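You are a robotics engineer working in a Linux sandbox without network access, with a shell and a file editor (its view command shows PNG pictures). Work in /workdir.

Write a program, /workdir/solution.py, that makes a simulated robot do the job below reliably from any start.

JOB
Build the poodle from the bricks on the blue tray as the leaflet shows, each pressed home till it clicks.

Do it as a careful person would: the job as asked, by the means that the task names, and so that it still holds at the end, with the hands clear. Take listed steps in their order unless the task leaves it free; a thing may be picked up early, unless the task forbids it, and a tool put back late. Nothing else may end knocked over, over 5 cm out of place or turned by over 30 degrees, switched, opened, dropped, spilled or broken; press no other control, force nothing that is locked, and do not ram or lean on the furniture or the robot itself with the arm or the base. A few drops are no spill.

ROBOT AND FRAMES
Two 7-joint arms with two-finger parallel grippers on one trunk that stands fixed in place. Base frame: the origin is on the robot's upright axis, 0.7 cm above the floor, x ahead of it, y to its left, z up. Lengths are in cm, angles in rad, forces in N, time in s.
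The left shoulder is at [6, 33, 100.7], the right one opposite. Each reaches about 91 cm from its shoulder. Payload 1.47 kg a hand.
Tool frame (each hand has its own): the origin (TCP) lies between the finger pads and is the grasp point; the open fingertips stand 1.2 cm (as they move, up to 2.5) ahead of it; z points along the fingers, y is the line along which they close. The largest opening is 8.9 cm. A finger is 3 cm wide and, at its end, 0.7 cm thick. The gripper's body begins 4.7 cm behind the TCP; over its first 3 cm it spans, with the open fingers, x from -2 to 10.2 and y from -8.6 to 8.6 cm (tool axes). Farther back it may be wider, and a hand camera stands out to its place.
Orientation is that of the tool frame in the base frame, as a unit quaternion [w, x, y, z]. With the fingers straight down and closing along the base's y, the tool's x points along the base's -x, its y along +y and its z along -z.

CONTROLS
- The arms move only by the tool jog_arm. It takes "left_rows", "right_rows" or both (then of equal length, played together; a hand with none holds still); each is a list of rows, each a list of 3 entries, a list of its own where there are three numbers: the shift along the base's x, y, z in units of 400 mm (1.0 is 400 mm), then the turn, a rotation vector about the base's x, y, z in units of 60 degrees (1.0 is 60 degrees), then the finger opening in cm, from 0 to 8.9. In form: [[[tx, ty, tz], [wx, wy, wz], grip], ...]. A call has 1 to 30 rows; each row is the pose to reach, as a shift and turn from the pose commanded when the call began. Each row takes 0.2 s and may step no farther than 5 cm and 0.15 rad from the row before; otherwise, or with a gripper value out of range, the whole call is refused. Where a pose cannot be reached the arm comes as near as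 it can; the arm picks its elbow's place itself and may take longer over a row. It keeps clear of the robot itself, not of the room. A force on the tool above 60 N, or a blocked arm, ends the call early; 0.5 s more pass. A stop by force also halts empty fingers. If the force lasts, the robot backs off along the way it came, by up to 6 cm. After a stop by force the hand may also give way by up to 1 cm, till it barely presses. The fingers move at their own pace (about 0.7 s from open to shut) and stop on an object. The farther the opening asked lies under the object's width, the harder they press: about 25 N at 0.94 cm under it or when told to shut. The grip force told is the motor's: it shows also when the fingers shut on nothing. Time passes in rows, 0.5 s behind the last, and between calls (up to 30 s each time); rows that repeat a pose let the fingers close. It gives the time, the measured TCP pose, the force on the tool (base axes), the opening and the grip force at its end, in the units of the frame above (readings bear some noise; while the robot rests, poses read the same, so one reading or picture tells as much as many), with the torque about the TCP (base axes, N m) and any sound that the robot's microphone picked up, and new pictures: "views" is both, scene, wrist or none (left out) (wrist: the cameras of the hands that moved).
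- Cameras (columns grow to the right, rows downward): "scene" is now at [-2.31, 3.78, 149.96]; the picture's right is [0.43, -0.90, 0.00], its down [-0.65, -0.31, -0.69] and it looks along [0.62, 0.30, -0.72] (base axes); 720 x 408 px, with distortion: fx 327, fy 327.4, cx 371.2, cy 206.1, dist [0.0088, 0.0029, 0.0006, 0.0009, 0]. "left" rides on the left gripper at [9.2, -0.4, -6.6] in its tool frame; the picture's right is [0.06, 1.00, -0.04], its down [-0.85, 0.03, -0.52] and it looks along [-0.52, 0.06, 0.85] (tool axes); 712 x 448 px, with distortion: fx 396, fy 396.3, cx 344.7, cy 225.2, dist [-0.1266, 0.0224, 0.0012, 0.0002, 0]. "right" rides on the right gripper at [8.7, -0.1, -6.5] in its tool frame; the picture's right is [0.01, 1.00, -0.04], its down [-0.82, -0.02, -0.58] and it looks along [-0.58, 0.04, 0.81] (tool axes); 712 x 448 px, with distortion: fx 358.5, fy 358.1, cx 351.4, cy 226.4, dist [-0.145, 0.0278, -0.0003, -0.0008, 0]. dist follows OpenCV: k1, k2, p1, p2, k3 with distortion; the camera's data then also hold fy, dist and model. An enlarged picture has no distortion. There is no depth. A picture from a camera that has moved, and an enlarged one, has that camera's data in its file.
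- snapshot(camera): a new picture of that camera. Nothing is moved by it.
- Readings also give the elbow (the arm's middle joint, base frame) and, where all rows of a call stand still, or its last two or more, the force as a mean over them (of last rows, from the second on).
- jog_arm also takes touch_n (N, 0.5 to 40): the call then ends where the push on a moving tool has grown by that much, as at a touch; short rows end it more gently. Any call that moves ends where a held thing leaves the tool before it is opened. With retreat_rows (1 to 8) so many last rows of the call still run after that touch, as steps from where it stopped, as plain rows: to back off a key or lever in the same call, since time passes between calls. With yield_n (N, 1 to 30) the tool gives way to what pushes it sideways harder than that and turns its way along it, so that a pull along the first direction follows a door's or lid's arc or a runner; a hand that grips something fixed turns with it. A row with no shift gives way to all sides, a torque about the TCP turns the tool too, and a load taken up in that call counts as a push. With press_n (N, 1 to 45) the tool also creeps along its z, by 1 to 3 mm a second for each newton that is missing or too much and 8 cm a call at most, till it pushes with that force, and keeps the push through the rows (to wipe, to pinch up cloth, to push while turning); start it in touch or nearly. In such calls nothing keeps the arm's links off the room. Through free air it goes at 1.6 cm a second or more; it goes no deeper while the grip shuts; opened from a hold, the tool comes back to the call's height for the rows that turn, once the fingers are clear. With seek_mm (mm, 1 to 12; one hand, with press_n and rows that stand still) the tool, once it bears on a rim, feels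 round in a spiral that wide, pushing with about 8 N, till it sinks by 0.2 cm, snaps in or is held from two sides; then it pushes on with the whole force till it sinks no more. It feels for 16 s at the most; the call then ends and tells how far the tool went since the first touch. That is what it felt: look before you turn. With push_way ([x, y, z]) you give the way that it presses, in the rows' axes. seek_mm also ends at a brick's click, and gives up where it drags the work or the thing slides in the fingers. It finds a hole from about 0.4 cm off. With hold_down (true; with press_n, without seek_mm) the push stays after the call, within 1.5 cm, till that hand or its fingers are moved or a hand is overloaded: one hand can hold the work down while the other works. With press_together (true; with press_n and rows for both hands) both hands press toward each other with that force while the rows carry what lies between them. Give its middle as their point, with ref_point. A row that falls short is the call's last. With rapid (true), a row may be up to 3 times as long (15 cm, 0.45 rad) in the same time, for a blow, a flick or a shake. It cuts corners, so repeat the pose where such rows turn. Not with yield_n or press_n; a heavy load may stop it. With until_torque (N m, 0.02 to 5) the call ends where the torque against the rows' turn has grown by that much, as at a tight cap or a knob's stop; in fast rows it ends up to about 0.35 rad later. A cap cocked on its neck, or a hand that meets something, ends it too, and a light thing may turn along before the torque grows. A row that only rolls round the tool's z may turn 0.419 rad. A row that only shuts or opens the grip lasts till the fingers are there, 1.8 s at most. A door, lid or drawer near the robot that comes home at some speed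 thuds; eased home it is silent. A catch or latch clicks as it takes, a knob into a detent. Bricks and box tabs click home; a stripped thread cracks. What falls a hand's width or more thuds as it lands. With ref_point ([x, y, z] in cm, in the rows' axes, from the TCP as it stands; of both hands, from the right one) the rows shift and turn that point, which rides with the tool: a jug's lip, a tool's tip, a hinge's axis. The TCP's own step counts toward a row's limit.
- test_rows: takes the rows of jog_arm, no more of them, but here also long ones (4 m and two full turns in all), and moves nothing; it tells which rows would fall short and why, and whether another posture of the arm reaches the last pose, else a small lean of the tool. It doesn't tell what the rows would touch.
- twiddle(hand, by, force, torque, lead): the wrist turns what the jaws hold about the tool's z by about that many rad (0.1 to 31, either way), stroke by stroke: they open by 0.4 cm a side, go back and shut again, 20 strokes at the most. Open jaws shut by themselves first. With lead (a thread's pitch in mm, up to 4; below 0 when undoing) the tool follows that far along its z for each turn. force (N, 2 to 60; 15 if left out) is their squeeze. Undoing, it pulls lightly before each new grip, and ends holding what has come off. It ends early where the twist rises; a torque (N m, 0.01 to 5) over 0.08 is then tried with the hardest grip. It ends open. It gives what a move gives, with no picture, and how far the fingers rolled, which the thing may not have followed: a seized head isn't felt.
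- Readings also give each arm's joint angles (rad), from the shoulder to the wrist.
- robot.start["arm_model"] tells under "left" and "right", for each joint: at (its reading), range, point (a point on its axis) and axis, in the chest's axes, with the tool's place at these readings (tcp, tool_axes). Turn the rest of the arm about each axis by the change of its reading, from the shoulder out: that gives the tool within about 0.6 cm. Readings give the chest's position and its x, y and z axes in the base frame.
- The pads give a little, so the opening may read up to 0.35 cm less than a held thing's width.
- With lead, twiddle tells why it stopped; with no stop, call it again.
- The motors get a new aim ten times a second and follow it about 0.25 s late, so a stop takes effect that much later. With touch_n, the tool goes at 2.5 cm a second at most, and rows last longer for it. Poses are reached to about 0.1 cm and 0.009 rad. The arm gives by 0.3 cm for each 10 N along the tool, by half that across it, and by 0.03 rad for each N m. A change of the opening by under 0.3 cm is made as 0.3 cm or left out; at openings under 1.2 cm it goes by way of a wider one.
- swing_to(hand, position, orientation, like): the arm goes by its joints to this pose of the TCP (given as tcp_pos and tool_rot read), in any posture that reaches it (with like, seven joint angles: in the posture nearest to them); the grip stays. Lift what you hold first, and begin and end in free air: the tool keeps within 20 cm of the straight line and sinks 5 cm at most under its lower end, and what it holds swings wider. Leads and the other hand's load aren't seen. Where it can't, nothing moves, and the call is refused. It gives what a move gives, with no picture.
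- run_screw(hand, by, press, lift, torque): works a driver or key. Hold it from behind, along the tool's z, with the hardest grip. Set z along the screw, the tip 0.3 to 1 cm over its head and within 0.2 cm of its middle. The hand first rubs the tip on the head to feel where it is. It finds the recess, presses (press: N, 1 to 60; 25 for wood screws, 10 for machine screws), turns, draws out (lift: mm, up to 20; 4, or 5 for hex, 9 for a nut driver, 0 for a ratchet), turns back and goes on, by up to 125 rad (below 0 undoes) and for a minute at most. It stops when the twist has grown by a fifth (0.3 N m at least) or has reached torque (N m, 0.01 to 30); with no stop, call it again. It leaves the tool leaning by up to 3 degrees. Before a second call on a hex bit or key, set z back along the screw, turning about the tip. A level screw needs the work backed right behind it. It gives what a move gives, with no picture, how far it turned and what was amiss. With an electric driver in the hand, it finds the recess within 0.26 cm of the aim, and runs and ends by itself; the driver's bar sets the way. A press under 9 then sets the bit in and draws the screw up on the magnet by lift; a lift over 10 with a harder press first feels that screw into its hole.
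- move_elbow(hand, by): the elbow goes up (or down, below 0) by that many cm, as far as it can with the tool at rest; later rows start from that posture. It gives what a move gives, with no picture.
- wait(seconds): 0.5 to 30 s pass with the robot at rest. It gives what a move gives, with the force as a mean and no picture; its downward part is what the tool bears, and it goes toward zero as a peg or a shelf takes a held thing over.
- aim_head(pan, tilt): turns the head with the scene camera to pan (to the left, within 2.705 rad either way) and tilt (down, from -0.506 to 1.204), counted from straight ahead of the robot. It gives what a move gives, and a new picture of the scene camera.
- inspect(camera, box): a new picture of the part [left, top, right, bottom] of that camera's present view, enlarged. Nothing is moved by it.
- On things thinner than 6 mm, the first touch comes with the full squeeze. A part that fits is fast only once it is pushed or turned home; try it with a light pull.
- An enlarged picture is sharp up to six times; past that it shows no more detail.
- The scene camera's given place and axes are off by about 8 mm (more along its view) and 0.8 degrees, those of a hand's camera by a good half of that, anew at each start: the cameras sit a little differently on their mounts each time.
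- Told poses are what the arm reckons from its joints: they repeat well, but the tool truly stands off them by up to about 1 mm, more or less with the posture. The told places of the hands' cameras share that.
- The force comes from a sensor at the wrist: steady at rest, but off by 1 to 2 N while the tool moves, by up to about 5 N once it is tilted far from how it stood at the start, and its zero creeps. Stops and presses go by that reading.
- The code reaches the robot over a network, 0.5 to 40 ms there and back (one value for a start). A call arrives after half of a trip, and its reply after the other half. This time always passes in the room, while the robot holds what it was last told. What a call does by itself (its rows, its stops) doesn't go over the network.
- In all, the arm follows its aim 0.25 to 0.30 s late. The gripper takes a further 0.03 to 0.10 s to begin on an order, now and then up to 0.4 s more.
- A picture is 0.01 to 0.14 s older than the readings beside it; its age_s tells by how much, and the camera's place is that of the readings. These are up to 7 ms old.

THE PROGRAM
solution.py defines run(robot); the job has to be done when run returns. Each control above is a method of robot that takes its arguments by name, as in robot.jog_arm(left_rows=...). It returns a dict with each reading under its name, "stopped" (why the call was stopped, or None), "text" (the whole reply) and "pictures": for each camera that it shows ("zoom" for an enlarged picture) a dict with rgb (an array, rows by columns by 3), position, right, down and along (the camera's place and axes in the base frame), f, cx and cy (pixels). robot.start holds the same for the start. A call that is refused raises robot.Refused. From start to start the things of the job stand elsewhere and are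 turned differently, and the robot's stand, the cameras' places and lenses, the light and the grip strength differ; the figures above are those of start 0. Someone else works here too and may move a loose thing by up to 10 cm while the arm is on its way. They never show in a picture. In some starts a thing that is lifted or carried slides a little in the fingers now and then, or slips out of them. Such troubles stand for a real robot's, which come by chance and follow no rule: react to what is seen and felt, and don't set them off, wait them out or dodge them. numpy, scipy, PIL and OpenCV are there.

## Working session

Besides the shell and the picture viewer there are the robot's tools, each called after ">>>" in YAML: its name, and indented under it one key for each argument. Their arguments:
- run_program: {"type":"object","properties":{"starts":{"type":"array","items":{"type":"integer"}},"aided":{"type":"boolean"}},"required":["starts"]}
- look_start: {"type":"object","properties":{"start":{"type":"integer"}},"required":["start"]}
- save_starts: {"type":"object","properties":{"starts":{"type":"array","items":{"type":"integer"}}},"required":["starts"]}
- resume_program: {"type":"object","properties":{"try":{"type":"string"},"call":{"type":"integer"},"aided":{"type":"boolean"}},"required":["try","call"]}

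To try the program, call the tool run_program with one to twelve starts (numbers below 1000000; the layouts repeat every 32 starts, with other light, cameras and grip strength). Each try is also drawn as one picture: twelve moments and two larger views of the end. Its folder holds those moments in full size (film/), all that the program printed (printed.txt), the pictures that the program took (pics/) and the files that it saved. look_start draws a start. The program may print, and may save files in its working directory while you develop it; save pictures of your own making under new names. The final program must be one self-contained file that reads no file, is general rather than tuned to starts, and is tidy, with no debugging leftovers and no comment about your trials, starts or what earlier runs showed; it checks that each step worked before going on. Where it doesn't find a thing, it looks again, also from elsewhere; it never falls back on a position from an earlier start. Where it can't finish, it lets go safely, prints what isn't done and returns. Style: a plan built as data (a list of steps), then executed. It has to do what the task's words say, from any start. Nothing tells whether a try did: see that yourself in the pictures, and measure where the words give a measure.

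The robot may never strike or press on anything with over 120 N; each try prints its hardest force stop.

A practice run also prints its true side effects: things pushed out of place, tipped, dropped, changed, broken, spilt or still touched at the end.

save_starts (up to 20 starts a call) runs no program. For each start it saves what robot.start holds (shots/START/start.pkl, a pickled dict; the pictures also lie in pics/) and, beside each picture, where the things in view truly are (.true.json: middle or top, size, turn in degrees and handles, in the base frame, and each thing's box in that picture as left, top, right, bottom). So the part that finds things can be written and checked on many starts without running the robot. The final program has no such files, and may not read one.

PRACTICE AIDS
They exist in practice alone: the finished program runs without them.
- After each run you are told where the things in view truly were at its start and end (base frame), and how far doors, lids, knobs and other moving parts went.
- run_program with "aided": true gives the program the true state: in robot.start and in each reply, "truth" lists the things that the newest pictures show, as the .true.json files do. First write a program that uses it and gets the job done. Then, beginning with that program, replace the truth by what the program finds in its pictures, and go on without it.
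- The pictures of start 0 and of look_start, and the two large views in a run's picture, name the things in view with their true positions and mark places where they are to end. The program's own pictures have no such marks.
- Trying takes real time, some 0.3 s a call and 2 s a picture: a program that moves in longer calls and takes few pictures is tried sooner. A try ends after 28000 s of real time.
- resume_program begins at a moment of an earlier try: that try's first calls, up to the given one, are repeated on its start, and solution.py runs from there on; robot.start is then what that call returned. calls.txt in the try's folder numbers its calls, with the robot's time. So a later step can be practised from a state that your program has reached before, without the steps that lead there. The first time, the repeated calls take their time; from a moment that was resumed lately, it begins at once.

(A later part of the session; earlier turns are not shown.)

```bash
cd /workdir && cat dev/p1_vision.py
```

```text
"""Builds the brick poodle of the leaflet on the green base plate, with the left hand and its camera.

Lengths are in cm. A pose is a 4x4 matrix; a piece's frame lies in the middle of its underside,
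with x along its length and z through its studs.
"""
from collections import Counter
from dataclasses import dataclass
from itertools import product

import cv2
import numpy as np
from scipy.optimize import least_squares
from scipy.spatial.transform import Rotation


class Trouble(Exception):
    """Something did not go as planned."""


# ---------------------------------------------------------------- the pieces

PITCH, BRICK, PLATE = 1.6, 1.92, 0.64
STUD_HEIGHT, STUD_OUTER, STUD_INNER = 0.43, 0.464, 0.29
EDGE_INSET, BEVEL, WALL = 0.017, 0.03, 0.3
TRAY_HALF, TRAY_RIM_WIDTH, TRAY_RIM_HEIGHT = np.array([26.0, 16.75]), 1.0, 0.8


@dataclass(frozen=True)
class Kind:
    name: str
    colour: str
    columns: int
    rows: int
    height: float
    round: bool = False
    smooth: bool = False

    @property
    def half(self):
        return np.array([self.columns, self.rows]) * PITCH / 2 - EDGE_INSET

    @property
    def top(self):
        return self.height + (0 if self.smooth else STUD_HEIGHT)

    @property
    def symmetry(self):
        return np.pi / 2 if self.columns == self.rows else np.pi

    @property
    def studs(self):
        grid = np.mgrid[:self.columns, :self.rows].reshape(2, -1).T
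        return np.zeros((0, 2)) if self.smooth else (grid - grid.mean(0)) * PITCH

    @property
    def hull(self):
        """Points that span the piece with its studs."""
        ring = np.array([[np.cos(a), np.sin(a)] for a in np.arange(16) * np.pi / 8])
        rim = self.half * (ring if self.round else [[1, 1], [-1, 1], [-1, -1], [1, -1]])
        tops = [at_height(stud + STUD_OUTER * ring[::2], self.top) for stud in self.studs]
        return np.vstack([at_height(rim, 0), at_height(rim, self.height), *tops])


BASE = Kind("green base plate", "green", 10, 4, PLATE)
ROUND = Kind("white round brick", "white", 2, 2, BRICK, round=True)
PINK_2X2 = Kind("pink 2x2 brick", "pink", 2, 2, BRICK)
PINK_2X3 = Kind("pink 2x3 brick", "pink", 3, 2, BRICK)
PINK_2X6 = Kind("pink 2x6 brick", "pink", 6, 2, BRICK)
WHITE_2X3 = Kind("white 2x3 brick", "white", 3, 2, BRICK)
TEAL_2X2 = Kind("teal 2x2 plate", "teal", 2, 2, PLATE)
TILE = Kind("black 1x2 tile", "black", 2, 1, PLATE, smooth=True)

# ---------------------------------------------------------------- geometry


def pose(position=(0, 0, 0), yaw=0.0, turn=None):
    result = np.eye(4)
    result[:3, :3] = Rotation.from_rotvec([0, 0, yaw] if turn is None else turn).as_matrix()
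    result[:3, 3] = position
    return result


inverse = np.linalg.inv


def apply(frame, points):
    return np.asarray(points, float) @ frame[:3, :3].T + frame[:3, 3]


def turn_of(frame):
    return Rotation.from_matrix(frame[:3, :3]).as_rotvec()


def yaw_of(frame):
    return np.arctan2(frame[1, 0], frame[0, 0])


def wrap(angle, period=2 * np.pi):
    return (angle + period / 2) % period - period / 2


def raised(frame, height):
    return pose((0, 0, height)) @ frame


def at_height(xy, z):
    xy = np.asarray(xy, float)
    return np.concatenate([xy, np.full(xy.shape[:-1] + (1,), z)], -1)


@dataclass
class Solid:
    """An upright box or cylinder in its own frame."""
    frame: np.ndarray
    half: np.ndarray
    low: float
    high: float
    round: bool = False

    def corners(self, margin=0.0):
        x, y = self.half + margin
        return apply(self.frame, list(product((-x, x), (-y, y), (self.low, self.high))))

    def distance(self, points):
        local = apply(inverse(self.frame), points)
        up = np.maximum(self.low - local[..., 2], local[..., 2] - self.high)[..., None]
        side = np.abs(local[..., :2]) - self.half
        if self.round:
            side = np.linalg.norm(local[..., :2], axis=-1, keepdims=True) - self.half[0]
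        gaps = np.concatenate([side, up], -1)
        return np.linalg.norm(np.maximum(gaps, 0), axis=-1) + np.minimum(gaps.max(-1), 0)

    def hides(self, points, eye, margin):
        """Which of the points lie behind this solid, grown by the margin, as seen from the eye."""
        start = apply(inverse(self.frame), points)
        way = apply(inverse(self.frame), eye) - start + 1e-9
        a = (np.r_[-self.half, self.low] - margin - start) / way
        b = (np.r_[self.half, self.high] + margin - start) / way
        enter, leave = np.minimum(a, b).max(1), np.maximum(a, b).min(1)
        if self.round:
            speed = (way[:, :2] ** 2).sum(1)
            middle = -(start[:, :2] * way[:, :2]).sum(1) / speed
            spread = middle ** 2 - ((start[:, :2] ** 2).sum(1) - (self.half[0] + margin) ** 2) / speed
            spread = np.sqrt(np.maximum(spread, 0))
            enter, leave = np.maximum(enter, middle - spread), np.minimum(leave, middle + spread)
        return np.maximum(enter, 0) < np.minimum(leave, 1)


@dataclass(eq=False)
class Piece:
    kind: Kind
    frame: np.ndarray

    @property
    def position(self):
        return self.frame[:3, 3]

    def moved(self, frame):
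        return Piece(self.kind, frame @ self.frame)

    def bounds(self):
        return Solid(self.frame, self.kind.half, 0, self.kind.top, self.kind.round)

    def solids(self):
        kind = self.kind
        studs = [Solid(self.frame @ pose((x, y, 0)), np.full(2, STUD_OUTER), kind.height, kind.top, True)
                 for x, y in kind.studs]
        return [Solid(self.frame, kind.half, 0, kind.height, kind.round)] + studs

    def edges(self, eye):
        """Rows of: a point on an edge, the edge's direction, and which side is lighter (0: either)."""
        kind, rows = self.kind, []

        def circle(centre, radius, z, count, lighter):
            for angle in np.linspace(0, 2 * np.pi, count, endpoint=False):
                c, s = np.cos(angle), np.sin(angle)
                rows.append([centre[0] + radius * c, centre[1] + radius * s, z, -s, c, 0, lighter])

        def line(a, b):
            length = np.linalg.norm(b - a)
            for t in np.linspace(0.15, length - 0.15, int(length / 0.2)):
                rows.append([*(a + (b - a) * t / length), *((b - a) / length), 0])

        for stud in kind.studs:
            circle(stud, STUD_INNER, kind.top, 16, 1)
            circle(stud, STUD_OUTER, kind.top, 20, -1)
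        square = np.array([[1, 1], [-1, 1], [-1, -1], [1, -1]])
        for half, z in ((kind.half, BEVEL), (kind.half, kind.height), (kind.half - WALL, 0)):
            if kind.round:
                circle((0, 0), half[0], z, 48, 0)
            for i in range(0 if kind.round else 4):
                line(at_height(half * square[i - 1], z), at_height(half * square[i], z))
        if kind.round:
            x, y, _ = apply(inverse(self.frame), eye)
            angles = np.arctan2(y, x) + np.array([1, -1]) * np.arccos(min(kind.half[0] / np.hypot(x, y), 1))
            square = np.c_[np.cos(angles), np.sin(angles)]
        for corner in kind.half * square:
            line(at_height(corner, 0), at_height(corner, kind.height))
        rows = np.array(rows)
        return np.c_[apply(self.frame, rows[:, :3]), rows[:, 3:6] @ self.frame[:3, :3].T, rows[:, 6]]


# ---------------------------------------------------------------- pictures

OVEREXPOSED = np.log(245 + 10)


def told_camera_pose(picture):
    frame = pose(picture["position"])
    frame[:3, :3] = Rotation.from_matrix(np.c_[picture["right"], picture["down"], picture["along"]]).as_matrix()
    return frame


class View:
    """A picture, its camera and the solids in its way; the correction is the camera's true pose in its told one."""

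    def __init__(self, picture, correction, blockers=()):
        self.blockers = list(blockers)
        self.told = told_camera_pose(picture)
        self.frame = self.told @ correction
        self.focal = np.array([picture["f"], picture.get("fy", picture["f"])])
        self.centre = np.array([picture["cx"], picture["cy"]])
        self.distortion = np.array(picture.get("dist", np.zeros(5)), float)
        self.log = np.log(np.asarray(picture["rgb"], np.float32) + 10)
        self.size = np.array(self.log.shape[1::-1])

    @property
    def eye(self):
        return self.frame[:3, 3]

    def project(self, points):
        local = apply(inverse(self.frame), points)
        x, y = np.moveaxis(local[..., :2] / np.maximum(local[..., 2:], 0.1), -1, 0)
        k1, k2, p1, p2, k3 = self.distortion
        r2 = np.minimum(x * x + y * y, 3)
        radial = 1 + r2 * (k1 + r2 * (k2 + r2 * k3))
        bent = np.stack([x * radial + 2 * p1 * x * y + p2 * (r2 + 2 * x * x),
                         y * radial + p1 * (r2 + 2 * y * y) + 2 * p2 * x * y], -1)
        return bent * self.focal + self.centre

    def shows(self, pixels, border=0):
        return ((pixels >= border) & (pixels <= self.size - 1 - border)).all(-1)

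    def scale_at(self, point):
        return self.focal[0] / max(apply(inverse(self.frame), point)[2], 1)

    def sample(self, pixels, blur):
        image = cv2.GaussianBlur(self.log, (0, 0), blur)
        pixels = np.clip(pixels, -5, 5000).astype(np.float32)
        return cv2.remap(image, pixels, None, cv2.INTER_LINEAR, borderMode=cv2.BORDER_REPLICATE)

    def flatten(self, plane, half, step):
        """The picture laid onto the plane's xy: log colours, where they are valid, and each cell's xy."""
        xy = np.stack(np.meshgrid(*(np.arange(-h, h, step) for h in half)), -1)
        pixels = self.project(apply(plane, at_height(xy, 0)))
        blur = max(0.5, 0.4 * step * self.scale_at(plane[:3, 3]))
        return self.sample(pixels, blur), self.shows(pixels), xy


def find_studs(view, plane, half, least=0.3):
    """Stud tops in the plane, light rings round dark holes: their xy, strength and log colour."""
    step = 0.05
    flat, valid, xy = view.flatten(plane, half, step)
    grey = cv2.GaussianBlur(np.log(np.exp(flat).sum(2)), (0, 0), 0.7)
    slope = np.stack(np.gradient(grey)[::-1], -1) * valid[..., None]
    slope /= np.linalg.norm(slope, axis=-1, keepdims=True) + 0.025
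    offsets = np.stack(np.meshgrid(*[np.arange(-13, 14) * step] * 2), -1)
    radius = np.linalg.norm(offsets, axis=-1) + 1e-9

    def band(middle):
        weights = np.exp(-0.5 * ((radius - middle) / 0.035) ** 2)
        return weights / weights.sum()

    kernel = (0.6 * band(STUD_INNER) - 0.4 * band(STUD_OUTER)) / radius
    strength = sum(cv2.filter2D(slope[..., i], -1, kernel * offsets[..., i]) for i in range(2))
    trust, disc = 1.001 - (flat.max(2, keepdims=True) > OVEREXPOSED), 1.0 * (radius < STUD_OUTER)
    colour = cv2.filter2D(flat * trust, -1, disc) / cv2.filter2D(trust, -1, disc)[..., None]
    peaks = (strength > least) & (strength == cv2.dilate(strength, np.ones((21, 21), np.uint8)))
    return xy[peaks], strength[peaks], colour[peaks]


@dataclass
class Fit:
    frame: np.ndarray
    support: float
    edges: int = 0


def visible_edges(view, pieces, frame):
    eye = apply(inverse(frame), view.eye)
    edges = np.vstack([piece.edges(eye) for piece in pieces])
    edges = edges[view.shows(view.project(apply(frame, edges[:, :3])), 8)]
    for solid in view.blockers:
        edges = edges[~solid.hides(apply(frame, edges[:, :3]), view.eye, 0.08)]
    for solid in (solid for piece in pieces for solid in piece.solids()):
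        edges = edges[~solid.hides(edges[:, :3], eye, -0.01)]
    return edges


def match_edges(view, edges, frame, reach):
    """Searches across each edge: its pixel, its normal, how far off the picture's edge is, and how clear."""
    pixels = view.project(apply(frame, edges[:, :3]))
    along = view.project(apply(frame, edges[:, :3] + 0.01 * edges[:, 3:6])) - pixels
    normals = np.c_[-along[:, 1], along[:, 0]] / (np.linalg.norm(along, axis=1, keepdims=True) + 1e-9)
    scale = view.scale_at(apply(frame, edges[:, :3].mean(0)))
    span = max(reach * scale, 2.5)
    offsets = np.arange(-np.ceil(span) - 1, np.ceil(span) + 1.1, 0.5)
    blur = max(0.8, 0.012 * scale)
    profiles = np.exp(view.sample(pixels[:, None] + offsets[:, None] * normals[:, None], blur))
    slope = (profiles[:, 4:] - profiles[:, :-4]) / profiles.mean((1, 2), keepdims=True)
    offsets, lighter = offsets[2:-2], edges[:, 6:]
    strength = np.where(lighter == 0, np.sqrt((slope ** 2).mean(2)), lighter * slope.mean(2))
    inner = strength[:, 1:-1]
    peaks = inner * (inner >= strength[:, :-2]) * (inner >= strength[:, 2:])
    best = np.argmax(peaks * np.exp(-(offsets[1:-1] / span) ** 2), 1)
    index = np.arange(len(edges))
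    before, peak, after = (strength[index, best + i] for i in range(3))
    shift = offsets[best + 1] + 0.25 * np.clip((after - before) / np.maximum(2 * peak - before - after, 1e-6), -1, 1)
    clarity = np.clip((peaks[index, best] - 0.015) / 0.05, 0, 1)
    return pixels, normals, shift, clarity, scale


def fit_pose(views, pieces, guess, freedom, reaches=(0.16, 0.1, 0.06, 0.04, 0.04)):
    """Moves the guessed frame of a group of pieces till their edges lie on those in the pictures.

    The freedom tells how far the guess may be off: three shifts and three turns, in its own axes.
    """
    change, freedom = np.zeros(6), np.array(freedom, float)

    def changed(by):
        return guess @ pose(by[:3], turn=by[3:])

    def equations(view, reach):
        edges = visible_edges(view, pieces, changed(change))
        if len(edges) < 15:
            return np.zeros((0, 10))
        pixels, normals, shift, clarity, scale = match_edges(view, edges, changed(change), reach)
        nudged = [view.project(apply(changed(change + 1e-4 * axis), edges[:, :3])) for axis in np.eye(6)]
        jacobian = (((np.array(nudged) - pixels) * normals).sum(2) / 1e-4).T
        return np.c_[jacobian, shift, clarity, np.full(len(edges), scale), view.sample(pixels[None], 2)[0].min(1)]

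    for reach in reaches:
        rows = np.vstack([equations(view, reach) for view in views])
        if not len(rows):
            return Fit(guess, 0)
        jacobian, (shift, clarity, scale, light), step = rows[:, :6], rows[:, 6:].T, np.zeros(6)
        for _ in range(4):
            misfit = (shift - jacobian @ step) / np.maximum(0.35 * reach * scale, 0.6)
            weights = clarity / (1 + misfit ** 2) ** 2 / np.maximum(0.02 * scale, 0.8) ** 2
            step = np.linalg.solve(jacobian.T * weights @ jacobian + np.diag(freedom ** -2),
                                   jacobian.T * weights @ shift - change / freedom ** 2)
        change += step
    agrees = (np.abs(shift - jacobian @ step) < np.maximum(0.02 * scale, 1.0)) & (clarity > 0.1)
    judged = max((agrees | (light < OVEREXPOSED)).sum(), len(rows) // 3)
    return Fit(changed(change), agrees.sum() / judged, judged)


def stud_patterns(kind, xy, strength):
    """All ways to lay the piece's studs on those found, best first: (mean strength, pose, studs used)."""
    gaps = xy[None] - xy[:, None]
    first, second = np.nonzero(np.abs(np.linalg.norm(gaps, axis=2) - PITCH) < 0.2)
    found, model = xy @ [1, 1j], kind.studs @ [1, 1j]
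    patterns = {}
    for a, b in zip(found[first], found[second]):
        for anchor in model:
            distances = np.abs((a + (model - anchor) * (b - a) / abs(b - a))[:, None] - found)
            hit = distances.min(1) < 0.35
            used = distances.argmin(1)[hit]
            key = (*np.flatnonzero(hit), *used)
            if len(used) > 1 and key not in patterns:
                angle = np.angle(np.vdot(model[hit] - model[hit].mean(), found[used] - found[used].mean()))
                centre = found[used].mean() - np.exp(1j * angle) * model[hit].mean()
                patterns[key] = strength[used].sum() / len(model), pose((centre.real, centre.imag, 0), angle), used
    return sorted(patterns.values(), key=lambda pattern: -pattern[0])


def snap_to_studs(view, piece, reach=0.8):
    """The piece's frame, slid in its own plane onto the nearest studs in the picture."""
    kind = piece.kind
    xy, strength, _ = find_studs(view, piece.frame @ pose((0, 0, kind.top)), kind.half + reach + 0.5, 0.4)
    found, model = xy @ [1, 1j], kind.studs @ [1, 1j]
    best_score, best = 0, np.eye(4)
    for angle in np.linspace(-0.4, 0.4, 5) / kind.half[0]:
        gaps = found[:, None] - model * np.exp(1j * angle)
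        for shift in gaps[np.abs(gaps) < reach]:
            used, hit = np.nonzero(np.abs(gaps - shift) < 0.3)
            if len(used) > 1 and strength[used].sum() > best_score:
                turn = np.angle(np.vdot(model[hit] - model[hit].mean(), found[used] - found[used].mean()))
                centre = found[used].mean() - np.exp(1j * turn) * model[hit].mean()
                best_score, best = strength[used].sum(), pose((centre.real, centre.imag, 0), turn)
    return piece.frame @ best
```

```bash
cd /workdir && cat dev/p2_find.py
```

```text
# ---------------------------------------------------------------- finding things

# log(red / green) and log(blue / green), less those of the tray in the same picture
TINTS = {"blue": (0, 0), "white": (0.21, -0.25), "pink": (0.6, -0.04), "teal": (-0.45, -0.23),
         "green": (-0.33, -0.64)}
ON_TRAY = (0.5, 0.5, 0.08, 0.005, 0.005, 0.2)
ANYHOW = (1, 1, 1, 0.1, 0.1, 0.2)


def tint_of(log_colours):
    return log_colours[..., [0, 2]] - log_colours[..., 1:2]


def colour_names(log_colours, tray_colour):
    gaps = tint_of(log_colours - tray_colour)[..., None, :] - np.array(list(TINTS.values()))
    return np.array(list(TINTS))[np.linalg.norm(gaps, axis=-1).argmin(-1)]


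def rectangles(mask, xy, speck=3):
    """For each patch of the mask, largest first: the pose (x along its length) and half sizes of its outline."""
    mask = cv2.morphologyEx(mask.astype(np.uint8), cv2.MORPH_OPEN, np.ones((speck, speck), np.uint8))
    count, labels, stats, _ = cv2.connectedComponentsWithStats(cv2.dilate(mask, np.ones((3, 3), np.uint8)))
    found = []
    for label in sorted(range(1, count), key=lambda i: -stats[i, cv2.CC_STAT_AREA])[:12]:
        centre, size, degrees = cv2.minAreaRect(xy[(labels == label) & (mask > 0)].astype(np.float32))
        found.append((pose((*centre, 0), np.radians(degrees + 90 * (size[1] > size[0]))), np.sort(size)[::-1] / 2))
    return found


def facing(frame, yaw):
    """The frame, turned half round if that brings it nearer to the yaw."""
    return frame @ pose(yaw=np.pi * (abs(wrap(yaw_of(frame) - yaw)) > np.pi / 2))


def find_tray_and_plate(view, height):
    """The outlines (frame, half sizes) of the blue tray and the green plate, were they at that height."""
    plane = pose(at_height(view.eye[:2] + 30 * view.frame[:2, 2], height))
    flat, valid, xy = view.flatten(plane, (36, 50), 0.2)
    flat = cv2.GaussianBlur(flat, (0, 0), 1)
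    blueness = flat[..., 2] - flat[..., 0]
    blue = valid & (blueness > np.percentile(blueness[valid], [25, 90]).mean())
    for tray, tray_half in rectangles(blue, xy, 7)[:1]:
        inside = valid & (Solid(tray, tray_half, -1, 1).distance(at_height(xy, 0)) < 0)
        green = inside & (colour_names(flat, np.median(flat[inside & blue], 0)) == "green")
        for plate, half in rectangles(green, xy):
            if 4 < half[0] < 14 and 1.8 < half[0] / half[1] < 3.3:
                return [(facing(plane @ frame, -np.pi / 2), size) for frame, size in ((tray, tray_half), (plate, half))]
    raise Trouble("the blue tray with the green base plate is not in sight")


def rescaled(frame, eye, factor):
    """The frame moved along its line of sight to that many times its distance."""
    return pose((frame[:3, 3] - eye) * (factor - 1)) @ frame


def measure_bare_plate(view, guess):
    """The base plate's pose from a rough guess; the spacing of its studs tells its distance."""
    tops = raised(guess, BASE.top)
    xy, _, _ = find_studs(view, tops, BASE.half + 1, 0.4)
    gaps = np.linalg.norm(xy[None] - xy[:, None], axis=2)
    gaps = gaps[np.abs(gaps - PITCH) < 0.3]
    if len(gaps) > 20:
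        guess = raised(rescaled(tops, view.eye, PITCH / gaps.mean()), -BASE.top)
    return fit_model(view, [Piece(BASE, np.eye(4))], guess, ANYHOW)


def fit_model(view, pieces, guess, freedom):
    """The pose of the base plate with what is built on it; it fits nearly as well a stud to either side."""
    studded = [piece for piece in pieces if not piece.kind.smooth]
    guesses = [guess] + [snap_to_studs(view, piece.moved(guess)) @ inverse(piece.frame)
                         for piece in {studded[0], studded[-1]}]
    fit = best_of(fit_pose([view], pieces, frame, freedom) for frame in guesses)
    for _ in range(6):
        rival = best_of(fit_pose([view], pieces, fit.frame @ pose((x * PITCH, y * PITCH, 0)), freedom, (0.04,))
                        for x, y in ((1, 0), (-1, 0), (0, 1), (0, -1)))
        if rival.support < fit.support + 0.03:
            break
        fit = fit_pose([view], pieces, rival.frame, freedom)
    return fit


def best_of(fits):
    return max(fits, key=lambda fit: fit.support)


def measure(view, piece, freedom):
    """The pose of a single piece that lies about where it is expected."""
    alone = [Piece(piece.kind, np.eye(4))]
    if piece.kind.smooth:
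        return fit_pose([view], alone, piece.frame, freedom, (0.3, 0.2, 0.1, 0.06, 0.04, 0.04))
    return fit_pose([view], alone, snap_to_studs(view, piece), freedom)


def corners(piece, margin):
    return piece.bounds().corners(margin)


def offset_between(piece, frame):
    """How far a corner of the piece would move at most, were it put at that frame."""
    return np.linalg.norm(corners(piece, 0) - corners(Piece(piece.kind, frame), 0), axis=1).max()


def in_plain_sight(view, points):
    hidden = any(solid.hides(points, view.eye, 0.1).any() for solid in view.blockers)
    return view.shows(view.project(points)).all() and not hidden


def find_loose_pieces(view, tray, area, half):
    """The pieces that stand on the tray within the area, a frame on its floor with these half sizes."""
    flat, valid, xy = view.flatten(raised(area, PLATE / 2), half, 0.08)
    floor = apply(area, at_height(xy, 0))
    valid &= tray.distance(floor) < 0
    tray_colour = np.median(flat[valid], 0)
    found = []

    def keep(kind, fit):
        piece = Piece(kind, fit.frame)
        outline = apply(piece.frame, at_height((kind.half + 0.7) * [[1, 1], [1, -1], [-1, 1], [-1, -1]], kind.top))
        good = fit.support > 0.55 and in_plain_sight(view, outline)
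        if good:
            found.append(piece)
        return good

    for kinds in ((PINK_2X6, PINK_2X3, PINK_2X2, WHITE_2X3, ROUND), (TEAL_2X2,)):
        studs, strength, colours = find_studs(view, raised(area, kinds[0].top), half, 0.33)
        names = colour_names(colours, tray_colour)
        for kind in kinds:
            pool = np.flatnonzero(names == kind.colour)
            for score, frame, used in stud_patterns(kind, studs[pool], strength[pool]):
                complete = len(used) >= 0.9 * len(kind.studs) and (names[pool[used]] == kind.colour).all()
                if complete and score > 0.4:
                    keep(kind, fit_pose([view], [Piece(kind, np.eye(4))], area @ frame, ON_TRAY))
                    names[pool[used]] = "taken"
    flat = cv2.GaussianBlur(flat, (0, 0), 1)
    dark = valid & (colour_names(flat, tray_colour) == "white") & ((flat - tray_colour)[..., 2] < -0.4)
    for frame, size in rectangles(dark, xy, 5):
        if np.abs(size - TILE.half - 0.1).max() < 0.45:
            keep(TILE, measure(view, Piece(TILE, area @ frame), ON_TRAY))
    return found



# ---------------------------------------------------------------- finding a piece that has fallen


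class Outline:
    """What a view says about a stray piece's outline: +1 where its colour shows, -1 where not, 0 where unknown."""
    SHRINK = 2

    def __init__(self, view, kind, tray, known):
        self.view = view
        image = cv2.GaussianBlur(view.log, (0, 0), 1)[::self.SHRINK, ::self.SHRINK]
        self.votes = np.zeros(image.shape[:2], np.float32)
        usable = self.cover(tray.corners()) & ~self.cover(*(finger.corners(0.5) for finger in view.blockers))
        tray_colour = np.median(image[usable] if usable.any() else image[0], 0)
        names = colour_names(image, tray_colour)
        match = (names == kind.colour) | ((names == "white") & (image.max(2) > OVEREXPOSED))
        if kind.colour == "black":
            match = (image - tray_colour)[..., 2] < np.select([names == "white", names == "blue"], [-0.2, -0.8], -9)
        alike = self.cover(*(corners(piece, 0.2) for piece in known
                             if piece.kind.colour == kind.colour.replace("black", "white")))
        hiding = self.cover(*(corners(piece, 0.1) for piece in known if piece.kind != BASE))
        self.votes[usable & match & ~alike] = 1
        self.votes[usable & ~match & ~hiding] = -1
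        view.blockers += [piece.bounds() for piece in known if piece.kind != BASE]

    def cover(self, *bodies):
        """The pixels behind convex bodies, each given by its corners."""
        mask = np.zeros(self.votes.shape, np.uint8)
        for points in bodies:
            pixels = np.clip(self.view.project(points) / self.SHRINK, -2000, 2000)
            cv2.fillConvexPoly(mask, cv2.convexHull(np.int32(16 * pixels)), 1, shift=4)
        return mask > 0

    def votes_near(self, points, radius):
        blur = radius * self.view.scale_at(points.mean((0, 1))) / self.SHRINK
        pixels = np.float32(self.view.project(points) / self.SHRINK)
        return cv2.remap(cv2.GaussianBlur(self.votes, (0, 0), min(blur, 12)), pixels, None, cv2.INTER_LINEAR)


def likeliest_place(outlines, kind, tray):
    """The point over the tray on which the views agree best, and the sum of their votes for it."""
    xy = np.stack(np.meshgrid(*(np.arange(-h, h, 0.4) for h in tray.half)), -1)
    points = np.vstack([apply(tray.frame, at_height(xy, z)) for z in np.arange(0.4, 15, 0.6)])
    votes = sum(outline.votes_near(points, kind.half[1] / 2) for outline in outlines)
    return points.reshape(-1, 3)[votes.argmax()], votes.max()


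def fit_fallen_piece(outlines, kind, place):
    """The pose of a piece that lies near the place on any of its faces: first by outline, then by edges."""
    middle, hull = pose((0, 0, -kind.top / 2)), kind.hull
    views, alone = [outline.view for outline in outlines], [Piece(kind, np.eye(4))]

    def votes(frame):
        return sum(outline.votes[outline.cover(apply(frame @ middle, hull))].sum() for outline in outlines)

    def climb(frame, steps, axes):
        best = votes(frame)
        for step, axis, way in product(steps, np.eye(6)[:axes], (-1, 1)):
            moved = frame @ pose(way * step * axis[:3], turn=0.5 * way * step * axis[3:])
            best, frame = max((best, frame), (votes(moved), moved), key=lambda option: option[0])
        return frame

    frames = []
    for face in ((0, 0, 0), (np.pi, 0, 0), (np.pi / 2, 0, 0), (0, np.pi / 2, 0)):
        yaws = np.arange(0, 2 * np.pi if np.pi / 2 in face else kind.symmetry, np.pi / 8)
        rough = sorted((climb(pose(place, yaw) @ pose(turn=face), (0.8, 0.8, 0.4, 0.2), 3) for yaw in yaws), key=votes)
        frames += rough[-2:] + [climb(frame, (0.4, 0.3, 0.3, 0.2, 0.2, 0.1, 0.1, 0.05), 6) for frame in rough[-4:]]
    most = max(map(votes, frames))
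    fits = [fit_pose(views, alone, frame @ middle, ANYHOW, (0.3, 0.2, 0.16, 0.1, 0.06, 0.04))
            for frame in frames if votes(frame) >= min(0.8 * most, most)]
    return fits, [votes(fit.frame @ inverse(middle)) / max(most, 1) for fit in fits]
```

```bash
cd /workdir && cat dev/p3_hand.py
```

```text
# ---------------------------------------------------------------- the hand

FINGERS_DOWN = pose(turn=(0, np.pi, 0))
SHOULDER = np.array([6.0, 33.0, 100.7])
WRIST_MIDDLE = -2.6
ELBOW_INWARD = [-1.15, -0.8, 0.6, 1.85, 0.45, 2.0, 2.5]
ARM_REACH, WRIST_BACK, WRIST_ASIDE = 63.6, 24.7, 7.6
ARM_BEND = 0.01
WIDE_OPEN = 8.9


def fingertip(opening):
    """How far the fingertips stand ahead of the TCP; they swing on a link as they close."""
    return np.sqrt(5.5 ** 2 - (opening / 2 - 0.9) ** 2) - 3.0


def finger_solids(tool, opening):
    tip, solids = fingertip(opening), []
    for side in (-1, 1):
        for thickness, end in ((0.7, tip), (1.15, tip - 1.6)):
            middle = tool @ pose((0, side * (opening + thickness) / 2, 0))
            solids.append(Solid(middle, np.array([1.55, thickness / 2]), -4.7, end))
    return solids


def finger_points(opening):
    """Points on the fingers, in the tool frame."""
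    tip = fingertip(opening)
    return np.array([[x, side * (opening / 2 + out), tip - up] for x in np.linspace(-1.5, 1.5, 7) for side in (-1, 1)
                     for out, up in ((0, 0), (0.7, 0), (0.7, 0.9), (0, 1.6), (1.1, 1.6), (1.3, 3))])


def body_points(opening):
    """Points on the gripper's links, camera, housing and wrist, in the tool frame."""
    links = [[x, side * (4.3 + opening / 2), z] for x in (-2, 2) for side in (-1, 1) for z in (-4.5, -8)]
    camera = [[x, y, z] for x in (5, 8.5, 12) for y in (-4.5, 0, 4.5) for z in (-4.5, -11)]
    wrist = [[5.5 * np.cos(a), 5.5 * np.sin(a), z] for a in np.arange(12) * np.pi / 6 for z in (-11, -28)]
    return np.array(links + camera + wrist)


def tool_pose(position, heading, lean=(0, 0, 0)):
    """Fingers down; at heading 0 the camera is on the robot's side of them."""
    return pose(position, turn=lean) @ pose(yaw=heading) @ FINGERS_DOWN


def lean_of(tool):
    axis = np.cross([0, 0, -1], tool[:3, 2])
    return axis / np.sinc(np.arccos(np.clip(-tool[2, 2], -1, 1)) / np.pi)


def bearing(position):
    return np.arctan2(position[1] - SHOULDER[1], position[0] - SHOULDER[0])


def twist_of(tool):
    """How far the last wrist joint stands from its middle."""
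    return wrap(yaw_of(pose(turn=-lean_of(tool)) @ tool @ FINGERS_DOWN) - bearing(tool[:3, 3]) - WRIST_MIDDLE)


def heading_of(tool):
    """The tool's heading, unwrapped to the turn that the wrist can make."""
    return bearing(tool[:3, 3]) + WRIST_MIDDLE + twist_of(tool)


def overreach(tool):
    """By how much the wrist would lie beyond the arm's easy reach."""
    out = apply(tool, (0, 0, -WRIST_BACK)) - SHOULDER
    along = out @ tool[:3, 2]
    return np.hypot(np.sqrt(out @ out - along ** 2) - WRIST_ASIDE, along) - ARM_REACH


def within_reach(tool, pivot=None):
    """The pose, leaning toward the shoulder about the pivot as far as it must to be reached."""
    pivot = tool[:3, 3] if pivot is None else pivot
    axis = np.cross(pivot - SHOULDER, (0, 0, 1))
    nod = pose(pivot, turn=0.02 * axis / np.linalg.norm(axis)) @ pose(-pivot)
    for _ in range(30):
        if overreach(tool) < -1:
            break
        tool = nod @ tool
    return tool


def lookout(position, heading=0.0):
    """A pose there whose camera looks along the heading, as nearly as the wrist allows."""
    return within_reach(tool_pose(position, min(wrap(heading), bearing(position) + 0.2)))


class Chain:
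    """The left arm's joints, from the robot's own model of them."""

    def __init__(self, start):
        model = start["arm_model"]["left"]
        self.chest = pose(start["chest position"])
        self.chest[:3, :3] = np.transpose(start["chest axes"])
        self.rest, self.limits = np.array(model["at"]), np.array(model["range"])
        self.points, self.axes = np.array(model["point"]), np.array(model["axis"])
        self.tool = pose(model["tcp"])
        self.tool[:3, :3] = np.transpose(model["tool_axes"])

    def forward(self, angles):
        """The tool's pose, the elbow's position, and how the tool moves (m, rad) with each joint."""
        turns = Rotation.from_rotvec(self.axes * (angles - self.rest)[:, None]).as_matrix()
        frame, link, points, axes = self.chest, np.eye(4), [], []
        for turn, point, axis in zip(turns, self.points, self.axes):
            points.append(apply(frame, point))
            axes.append(frame[:3, :3] @ axis)
            link[:3, :3], link[:3, 3] = turn, point - turn @ point
            frame = frame @ link
        tool = frame @ self.tool
        return tool, points[3], np.c_[np.cross(axes, tool[:3, 3] - points) / 100, axes].T

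    def follow(self, angles, goal):
        """The joints after a jog to a nearby pose, which changes them as little as it can."""
        for _ in range(2):
            tool, _, jacobian = self.forward(angles)
            gap = np.r_[(goal - tool)[:3, 3] / 100, turn_of(goal @ inverse(tool))]
            angles = angles + jacobian.T @ np.linalg.solve(jacobian @ jacobian.T + 1e-4 * np.eye(6), gap)
        return angles

    def swivels(self, angles):
        """Postures with the same tool pose and the elbow higher or lower on its side."""
        tool, postures = self.forward(angles)[0], [angles]
        for up in (-1, 1):
            posture = angles
            for _ in range(8):
                idle = 0.15 * np.linalg.svd(self.forward(posture)[2])[2][-1]
                posture = max((self.follow(posture + way * idle, tool) for way in (-1, 1)),
                              key=lambda option: up * self.forward(option)[1][2])
                postures.append(posture)
        return postures

    def leeway(self, angles, poses):
        """The least margin along a jog: the elbow is to stay high and inward, and no joint at its end."""
        margins = []
        for goal in poses:
            angles = self.follow(angles, goal)
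            elbow = self.forward(angles)[1] - SHOULDER
            inward = np.cross(goal[:3, 3] - SHOULDER, (0, 0, 1))
            margins += [elbow @ inward / np.linalg.norm(inward) - 7, elbow[1] + 25, elbow[2] - 10,
                        30 * (np.min([angles - self.limits[:, 0], self.limits[:, 1] - angles]) - 0.05)]
        return min(margins)


class Hand:
    """The left arm with its gripper and camera."""

    def __init__(self, robot):
        self.robot, self.reading = robot, robot.start
        self.chain = Chain(robot.start)
        self.commanded, self.samples = self.frame, 1
        self.sounds = Counter()
        self.grip = WIDE_OPEN
        self.correction = np.eye(4)
        self.lens = self.look()
        self.mount = inverse(self.frame) @ self.lens.told

    def call(self, control, **arguments):
        try:
            return getattr(self.robot, control)(**arguments)
        except self.robot.Refused as refusal:
            raise Trouble(f"{control} was refused: {refusal}") from refusal

    @property
    def frame(self):
        w, x, y, z = self.reading["left_tool_rot"]
        return pose(self.position, turn=Rotation.from_quat([x, y, z, w]).as_rotvec())

    @property
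    def position(self):
        return np.array(self.reading["left_tcp_pos"], float)

    @property
    def opening(self):
        return self.reading["left_gripper_width"]

    def note(self, reading, goal=None):
        """Keeps a reading. Each lies a little off the commanded pose, so that is averaged over free moves."""
        self.reading = reading
        self.sounds.update(sound for sound in ("click", "pop") if sound in str(reading.get("heard")))
        if goal is None or reading["stopped"] or np.linalg.norm(self.position - goal[:3, 3]) > 0.2:
            self.commanded, self.samples = self.frame, 1
        else:
            self.samples = min(self.samples + 1, 8)
            miss = inverse(goal) @ self.frame
            self.commanded = goal @ pose(miss[:3, 3] / self.samples, turn=turn_of(miss) / self.samples)

    def path(self, goals, stride=4.0):
        """Poses, a row apart, from where the tool is through the goals."""
        knots = [np.r_[tool[:3, 3], heading_of(tool), lean_of(tool)] for tool in [self.commanded, *goals]]
        poses = []
        for a, b in zip(knots, knots[1:]):
            count = int(max(np.linalg.norm((b - a)[:3]) / stride, np.linalg.norm((b - a)[3:]) / 0.13)) + 1
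            poses += [tool_pose(knot[:3], knot[3], knot[4:]) for knot in np.linspace(a, b, count + 1)[1:]]
        return poses

    def move(self, *goals, grip=None, stride=4.0, rest=0, **options):
        """Goes through the goals, or stays without any; tells why it was stopped, if it was."""
        self.grip = self.grip if grip is None else min(grip, WIDE_OPEN)
        poses = self.path(goals, stride) or [self.commanded]
        poses += poses[-1:] * rest
        for part in np.array_split(np.array(poses), len(poses) // 24 + 1):
            rows = [[((goal - self.commanded)[:3, 3] / 40).tolist(),
                     (turn_of(goal @ inverse(self.commanded)) * 3 / np.pi).tolist(), float(self.grip)] for goal in part]
            self.note(self.call("jog_arm", left_rows=rows, **options),
                      part[-1] if goals and "press_n" not in options else None)
            if self.reading["stopped"]:
                break
        return self.reading["stopped"]

    def glide(self, *goals, **options):
        """A move that is to meet nothing."""
        stopped = self.move(*goals, **options)
        if stopped:
            raise Trouble(stopped)

    def push_down(self, force, rest=3):
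        """Presses with that force; the arm bends outward under the load, which the rows make up for."""
        bend = ARM_BEND * (force - self.reading["left_wrist_force"][2])
        goal = pose(-bend * pose(yaw=bearing(self.position))[:3, 0]) @ self.commanded
        self.move(goal, stride=abs(bend) / 2.5 + 0.001, rest=rest, press_n=force, yield_n=1.5, push_way=[0, 0, -1])

    def ease_off(self):
        self.push_down(2, rest=2)

    def tuck_in_elbow(self):
        tool = lookout(self.position)
        x, y, z, w = Rotation.from_matrix(tool[:3, :3]).as_quat().tolist()
        self.note(self.call("swing_to", hand="left", position=tool[:3, 3].tolist(), orientation=[w, x, y, z],
                            like=ELBOW_INWARD))

    def mind_elbow(self, poses):
        """Raises or lowers the elbow if it would stray on the way through these poses."""
        chain, angles = self.chain, np.array(self.reading["left_joint angles"])
        if chain.leeway(angles, poses) < 0:
            best = max(chain.swivels(angles), key=lambda posture: chain.leeway(posture, poses))
            rise = chain.forward(best)[1][2] - chain.forward(angles)[1][2]
            say('elbow', chain.leeway(angles, poses), chain.leeway(best, poses), chain.forward(best)[1])  #DBG
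            if abs(rise) > 0.5:
                self.note(self.call("move_elbow", hand="left", by=float(rise)))

    def look(self, points=None):
        """A picture from the hand's camera, enlarged to the given points if there are any."""
        if points is None:
            return View(self.call("snapshot", camera="left")["pictures"]["left"], self.correction)
        self.lens.frame = self.frame @ self.mount @ self.correction
        pixels = self.lens.project(points)
        low = np.clip(pixels.min(0), 0, self.lens.size - 60)
        high = np.clip(pixels.max(0), low + 60, self.lens.size)
        reply = self.call("inspect", camera="left", box=[*low.tolist(), *high.tolist()])
        return View(reply["pictures"]["zoom"], self.correction)

    def frame_in(self, view):
        """The tool's pose at the moment of a picture."""
        return view.told @ inverse(self.mount)

    def fingers_in(self, view):
        return finger_solids(self.frame_in(view), self.opening)


def park_right_hand(robot):
    """Moves the right hand aside if it stands where the left one is to work."""
    shift = np.array([0, min(-36 - robot.start["right_tcp_pos"][1], 0), 0])
    if shift.any():
        rise = np.array([0, 0, max(121 - robot.start["right_tcp_pos"][2], 0)])
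        shifts = np.r_[np.linspace(0, rise, 6), np.linspace(rise, rise + shift, 16)]
        robot.jog_arm(right_rows=[[(row / 40).tolist(), [0, 0, 0], WIDE_OPEN] for row in shifts])
```

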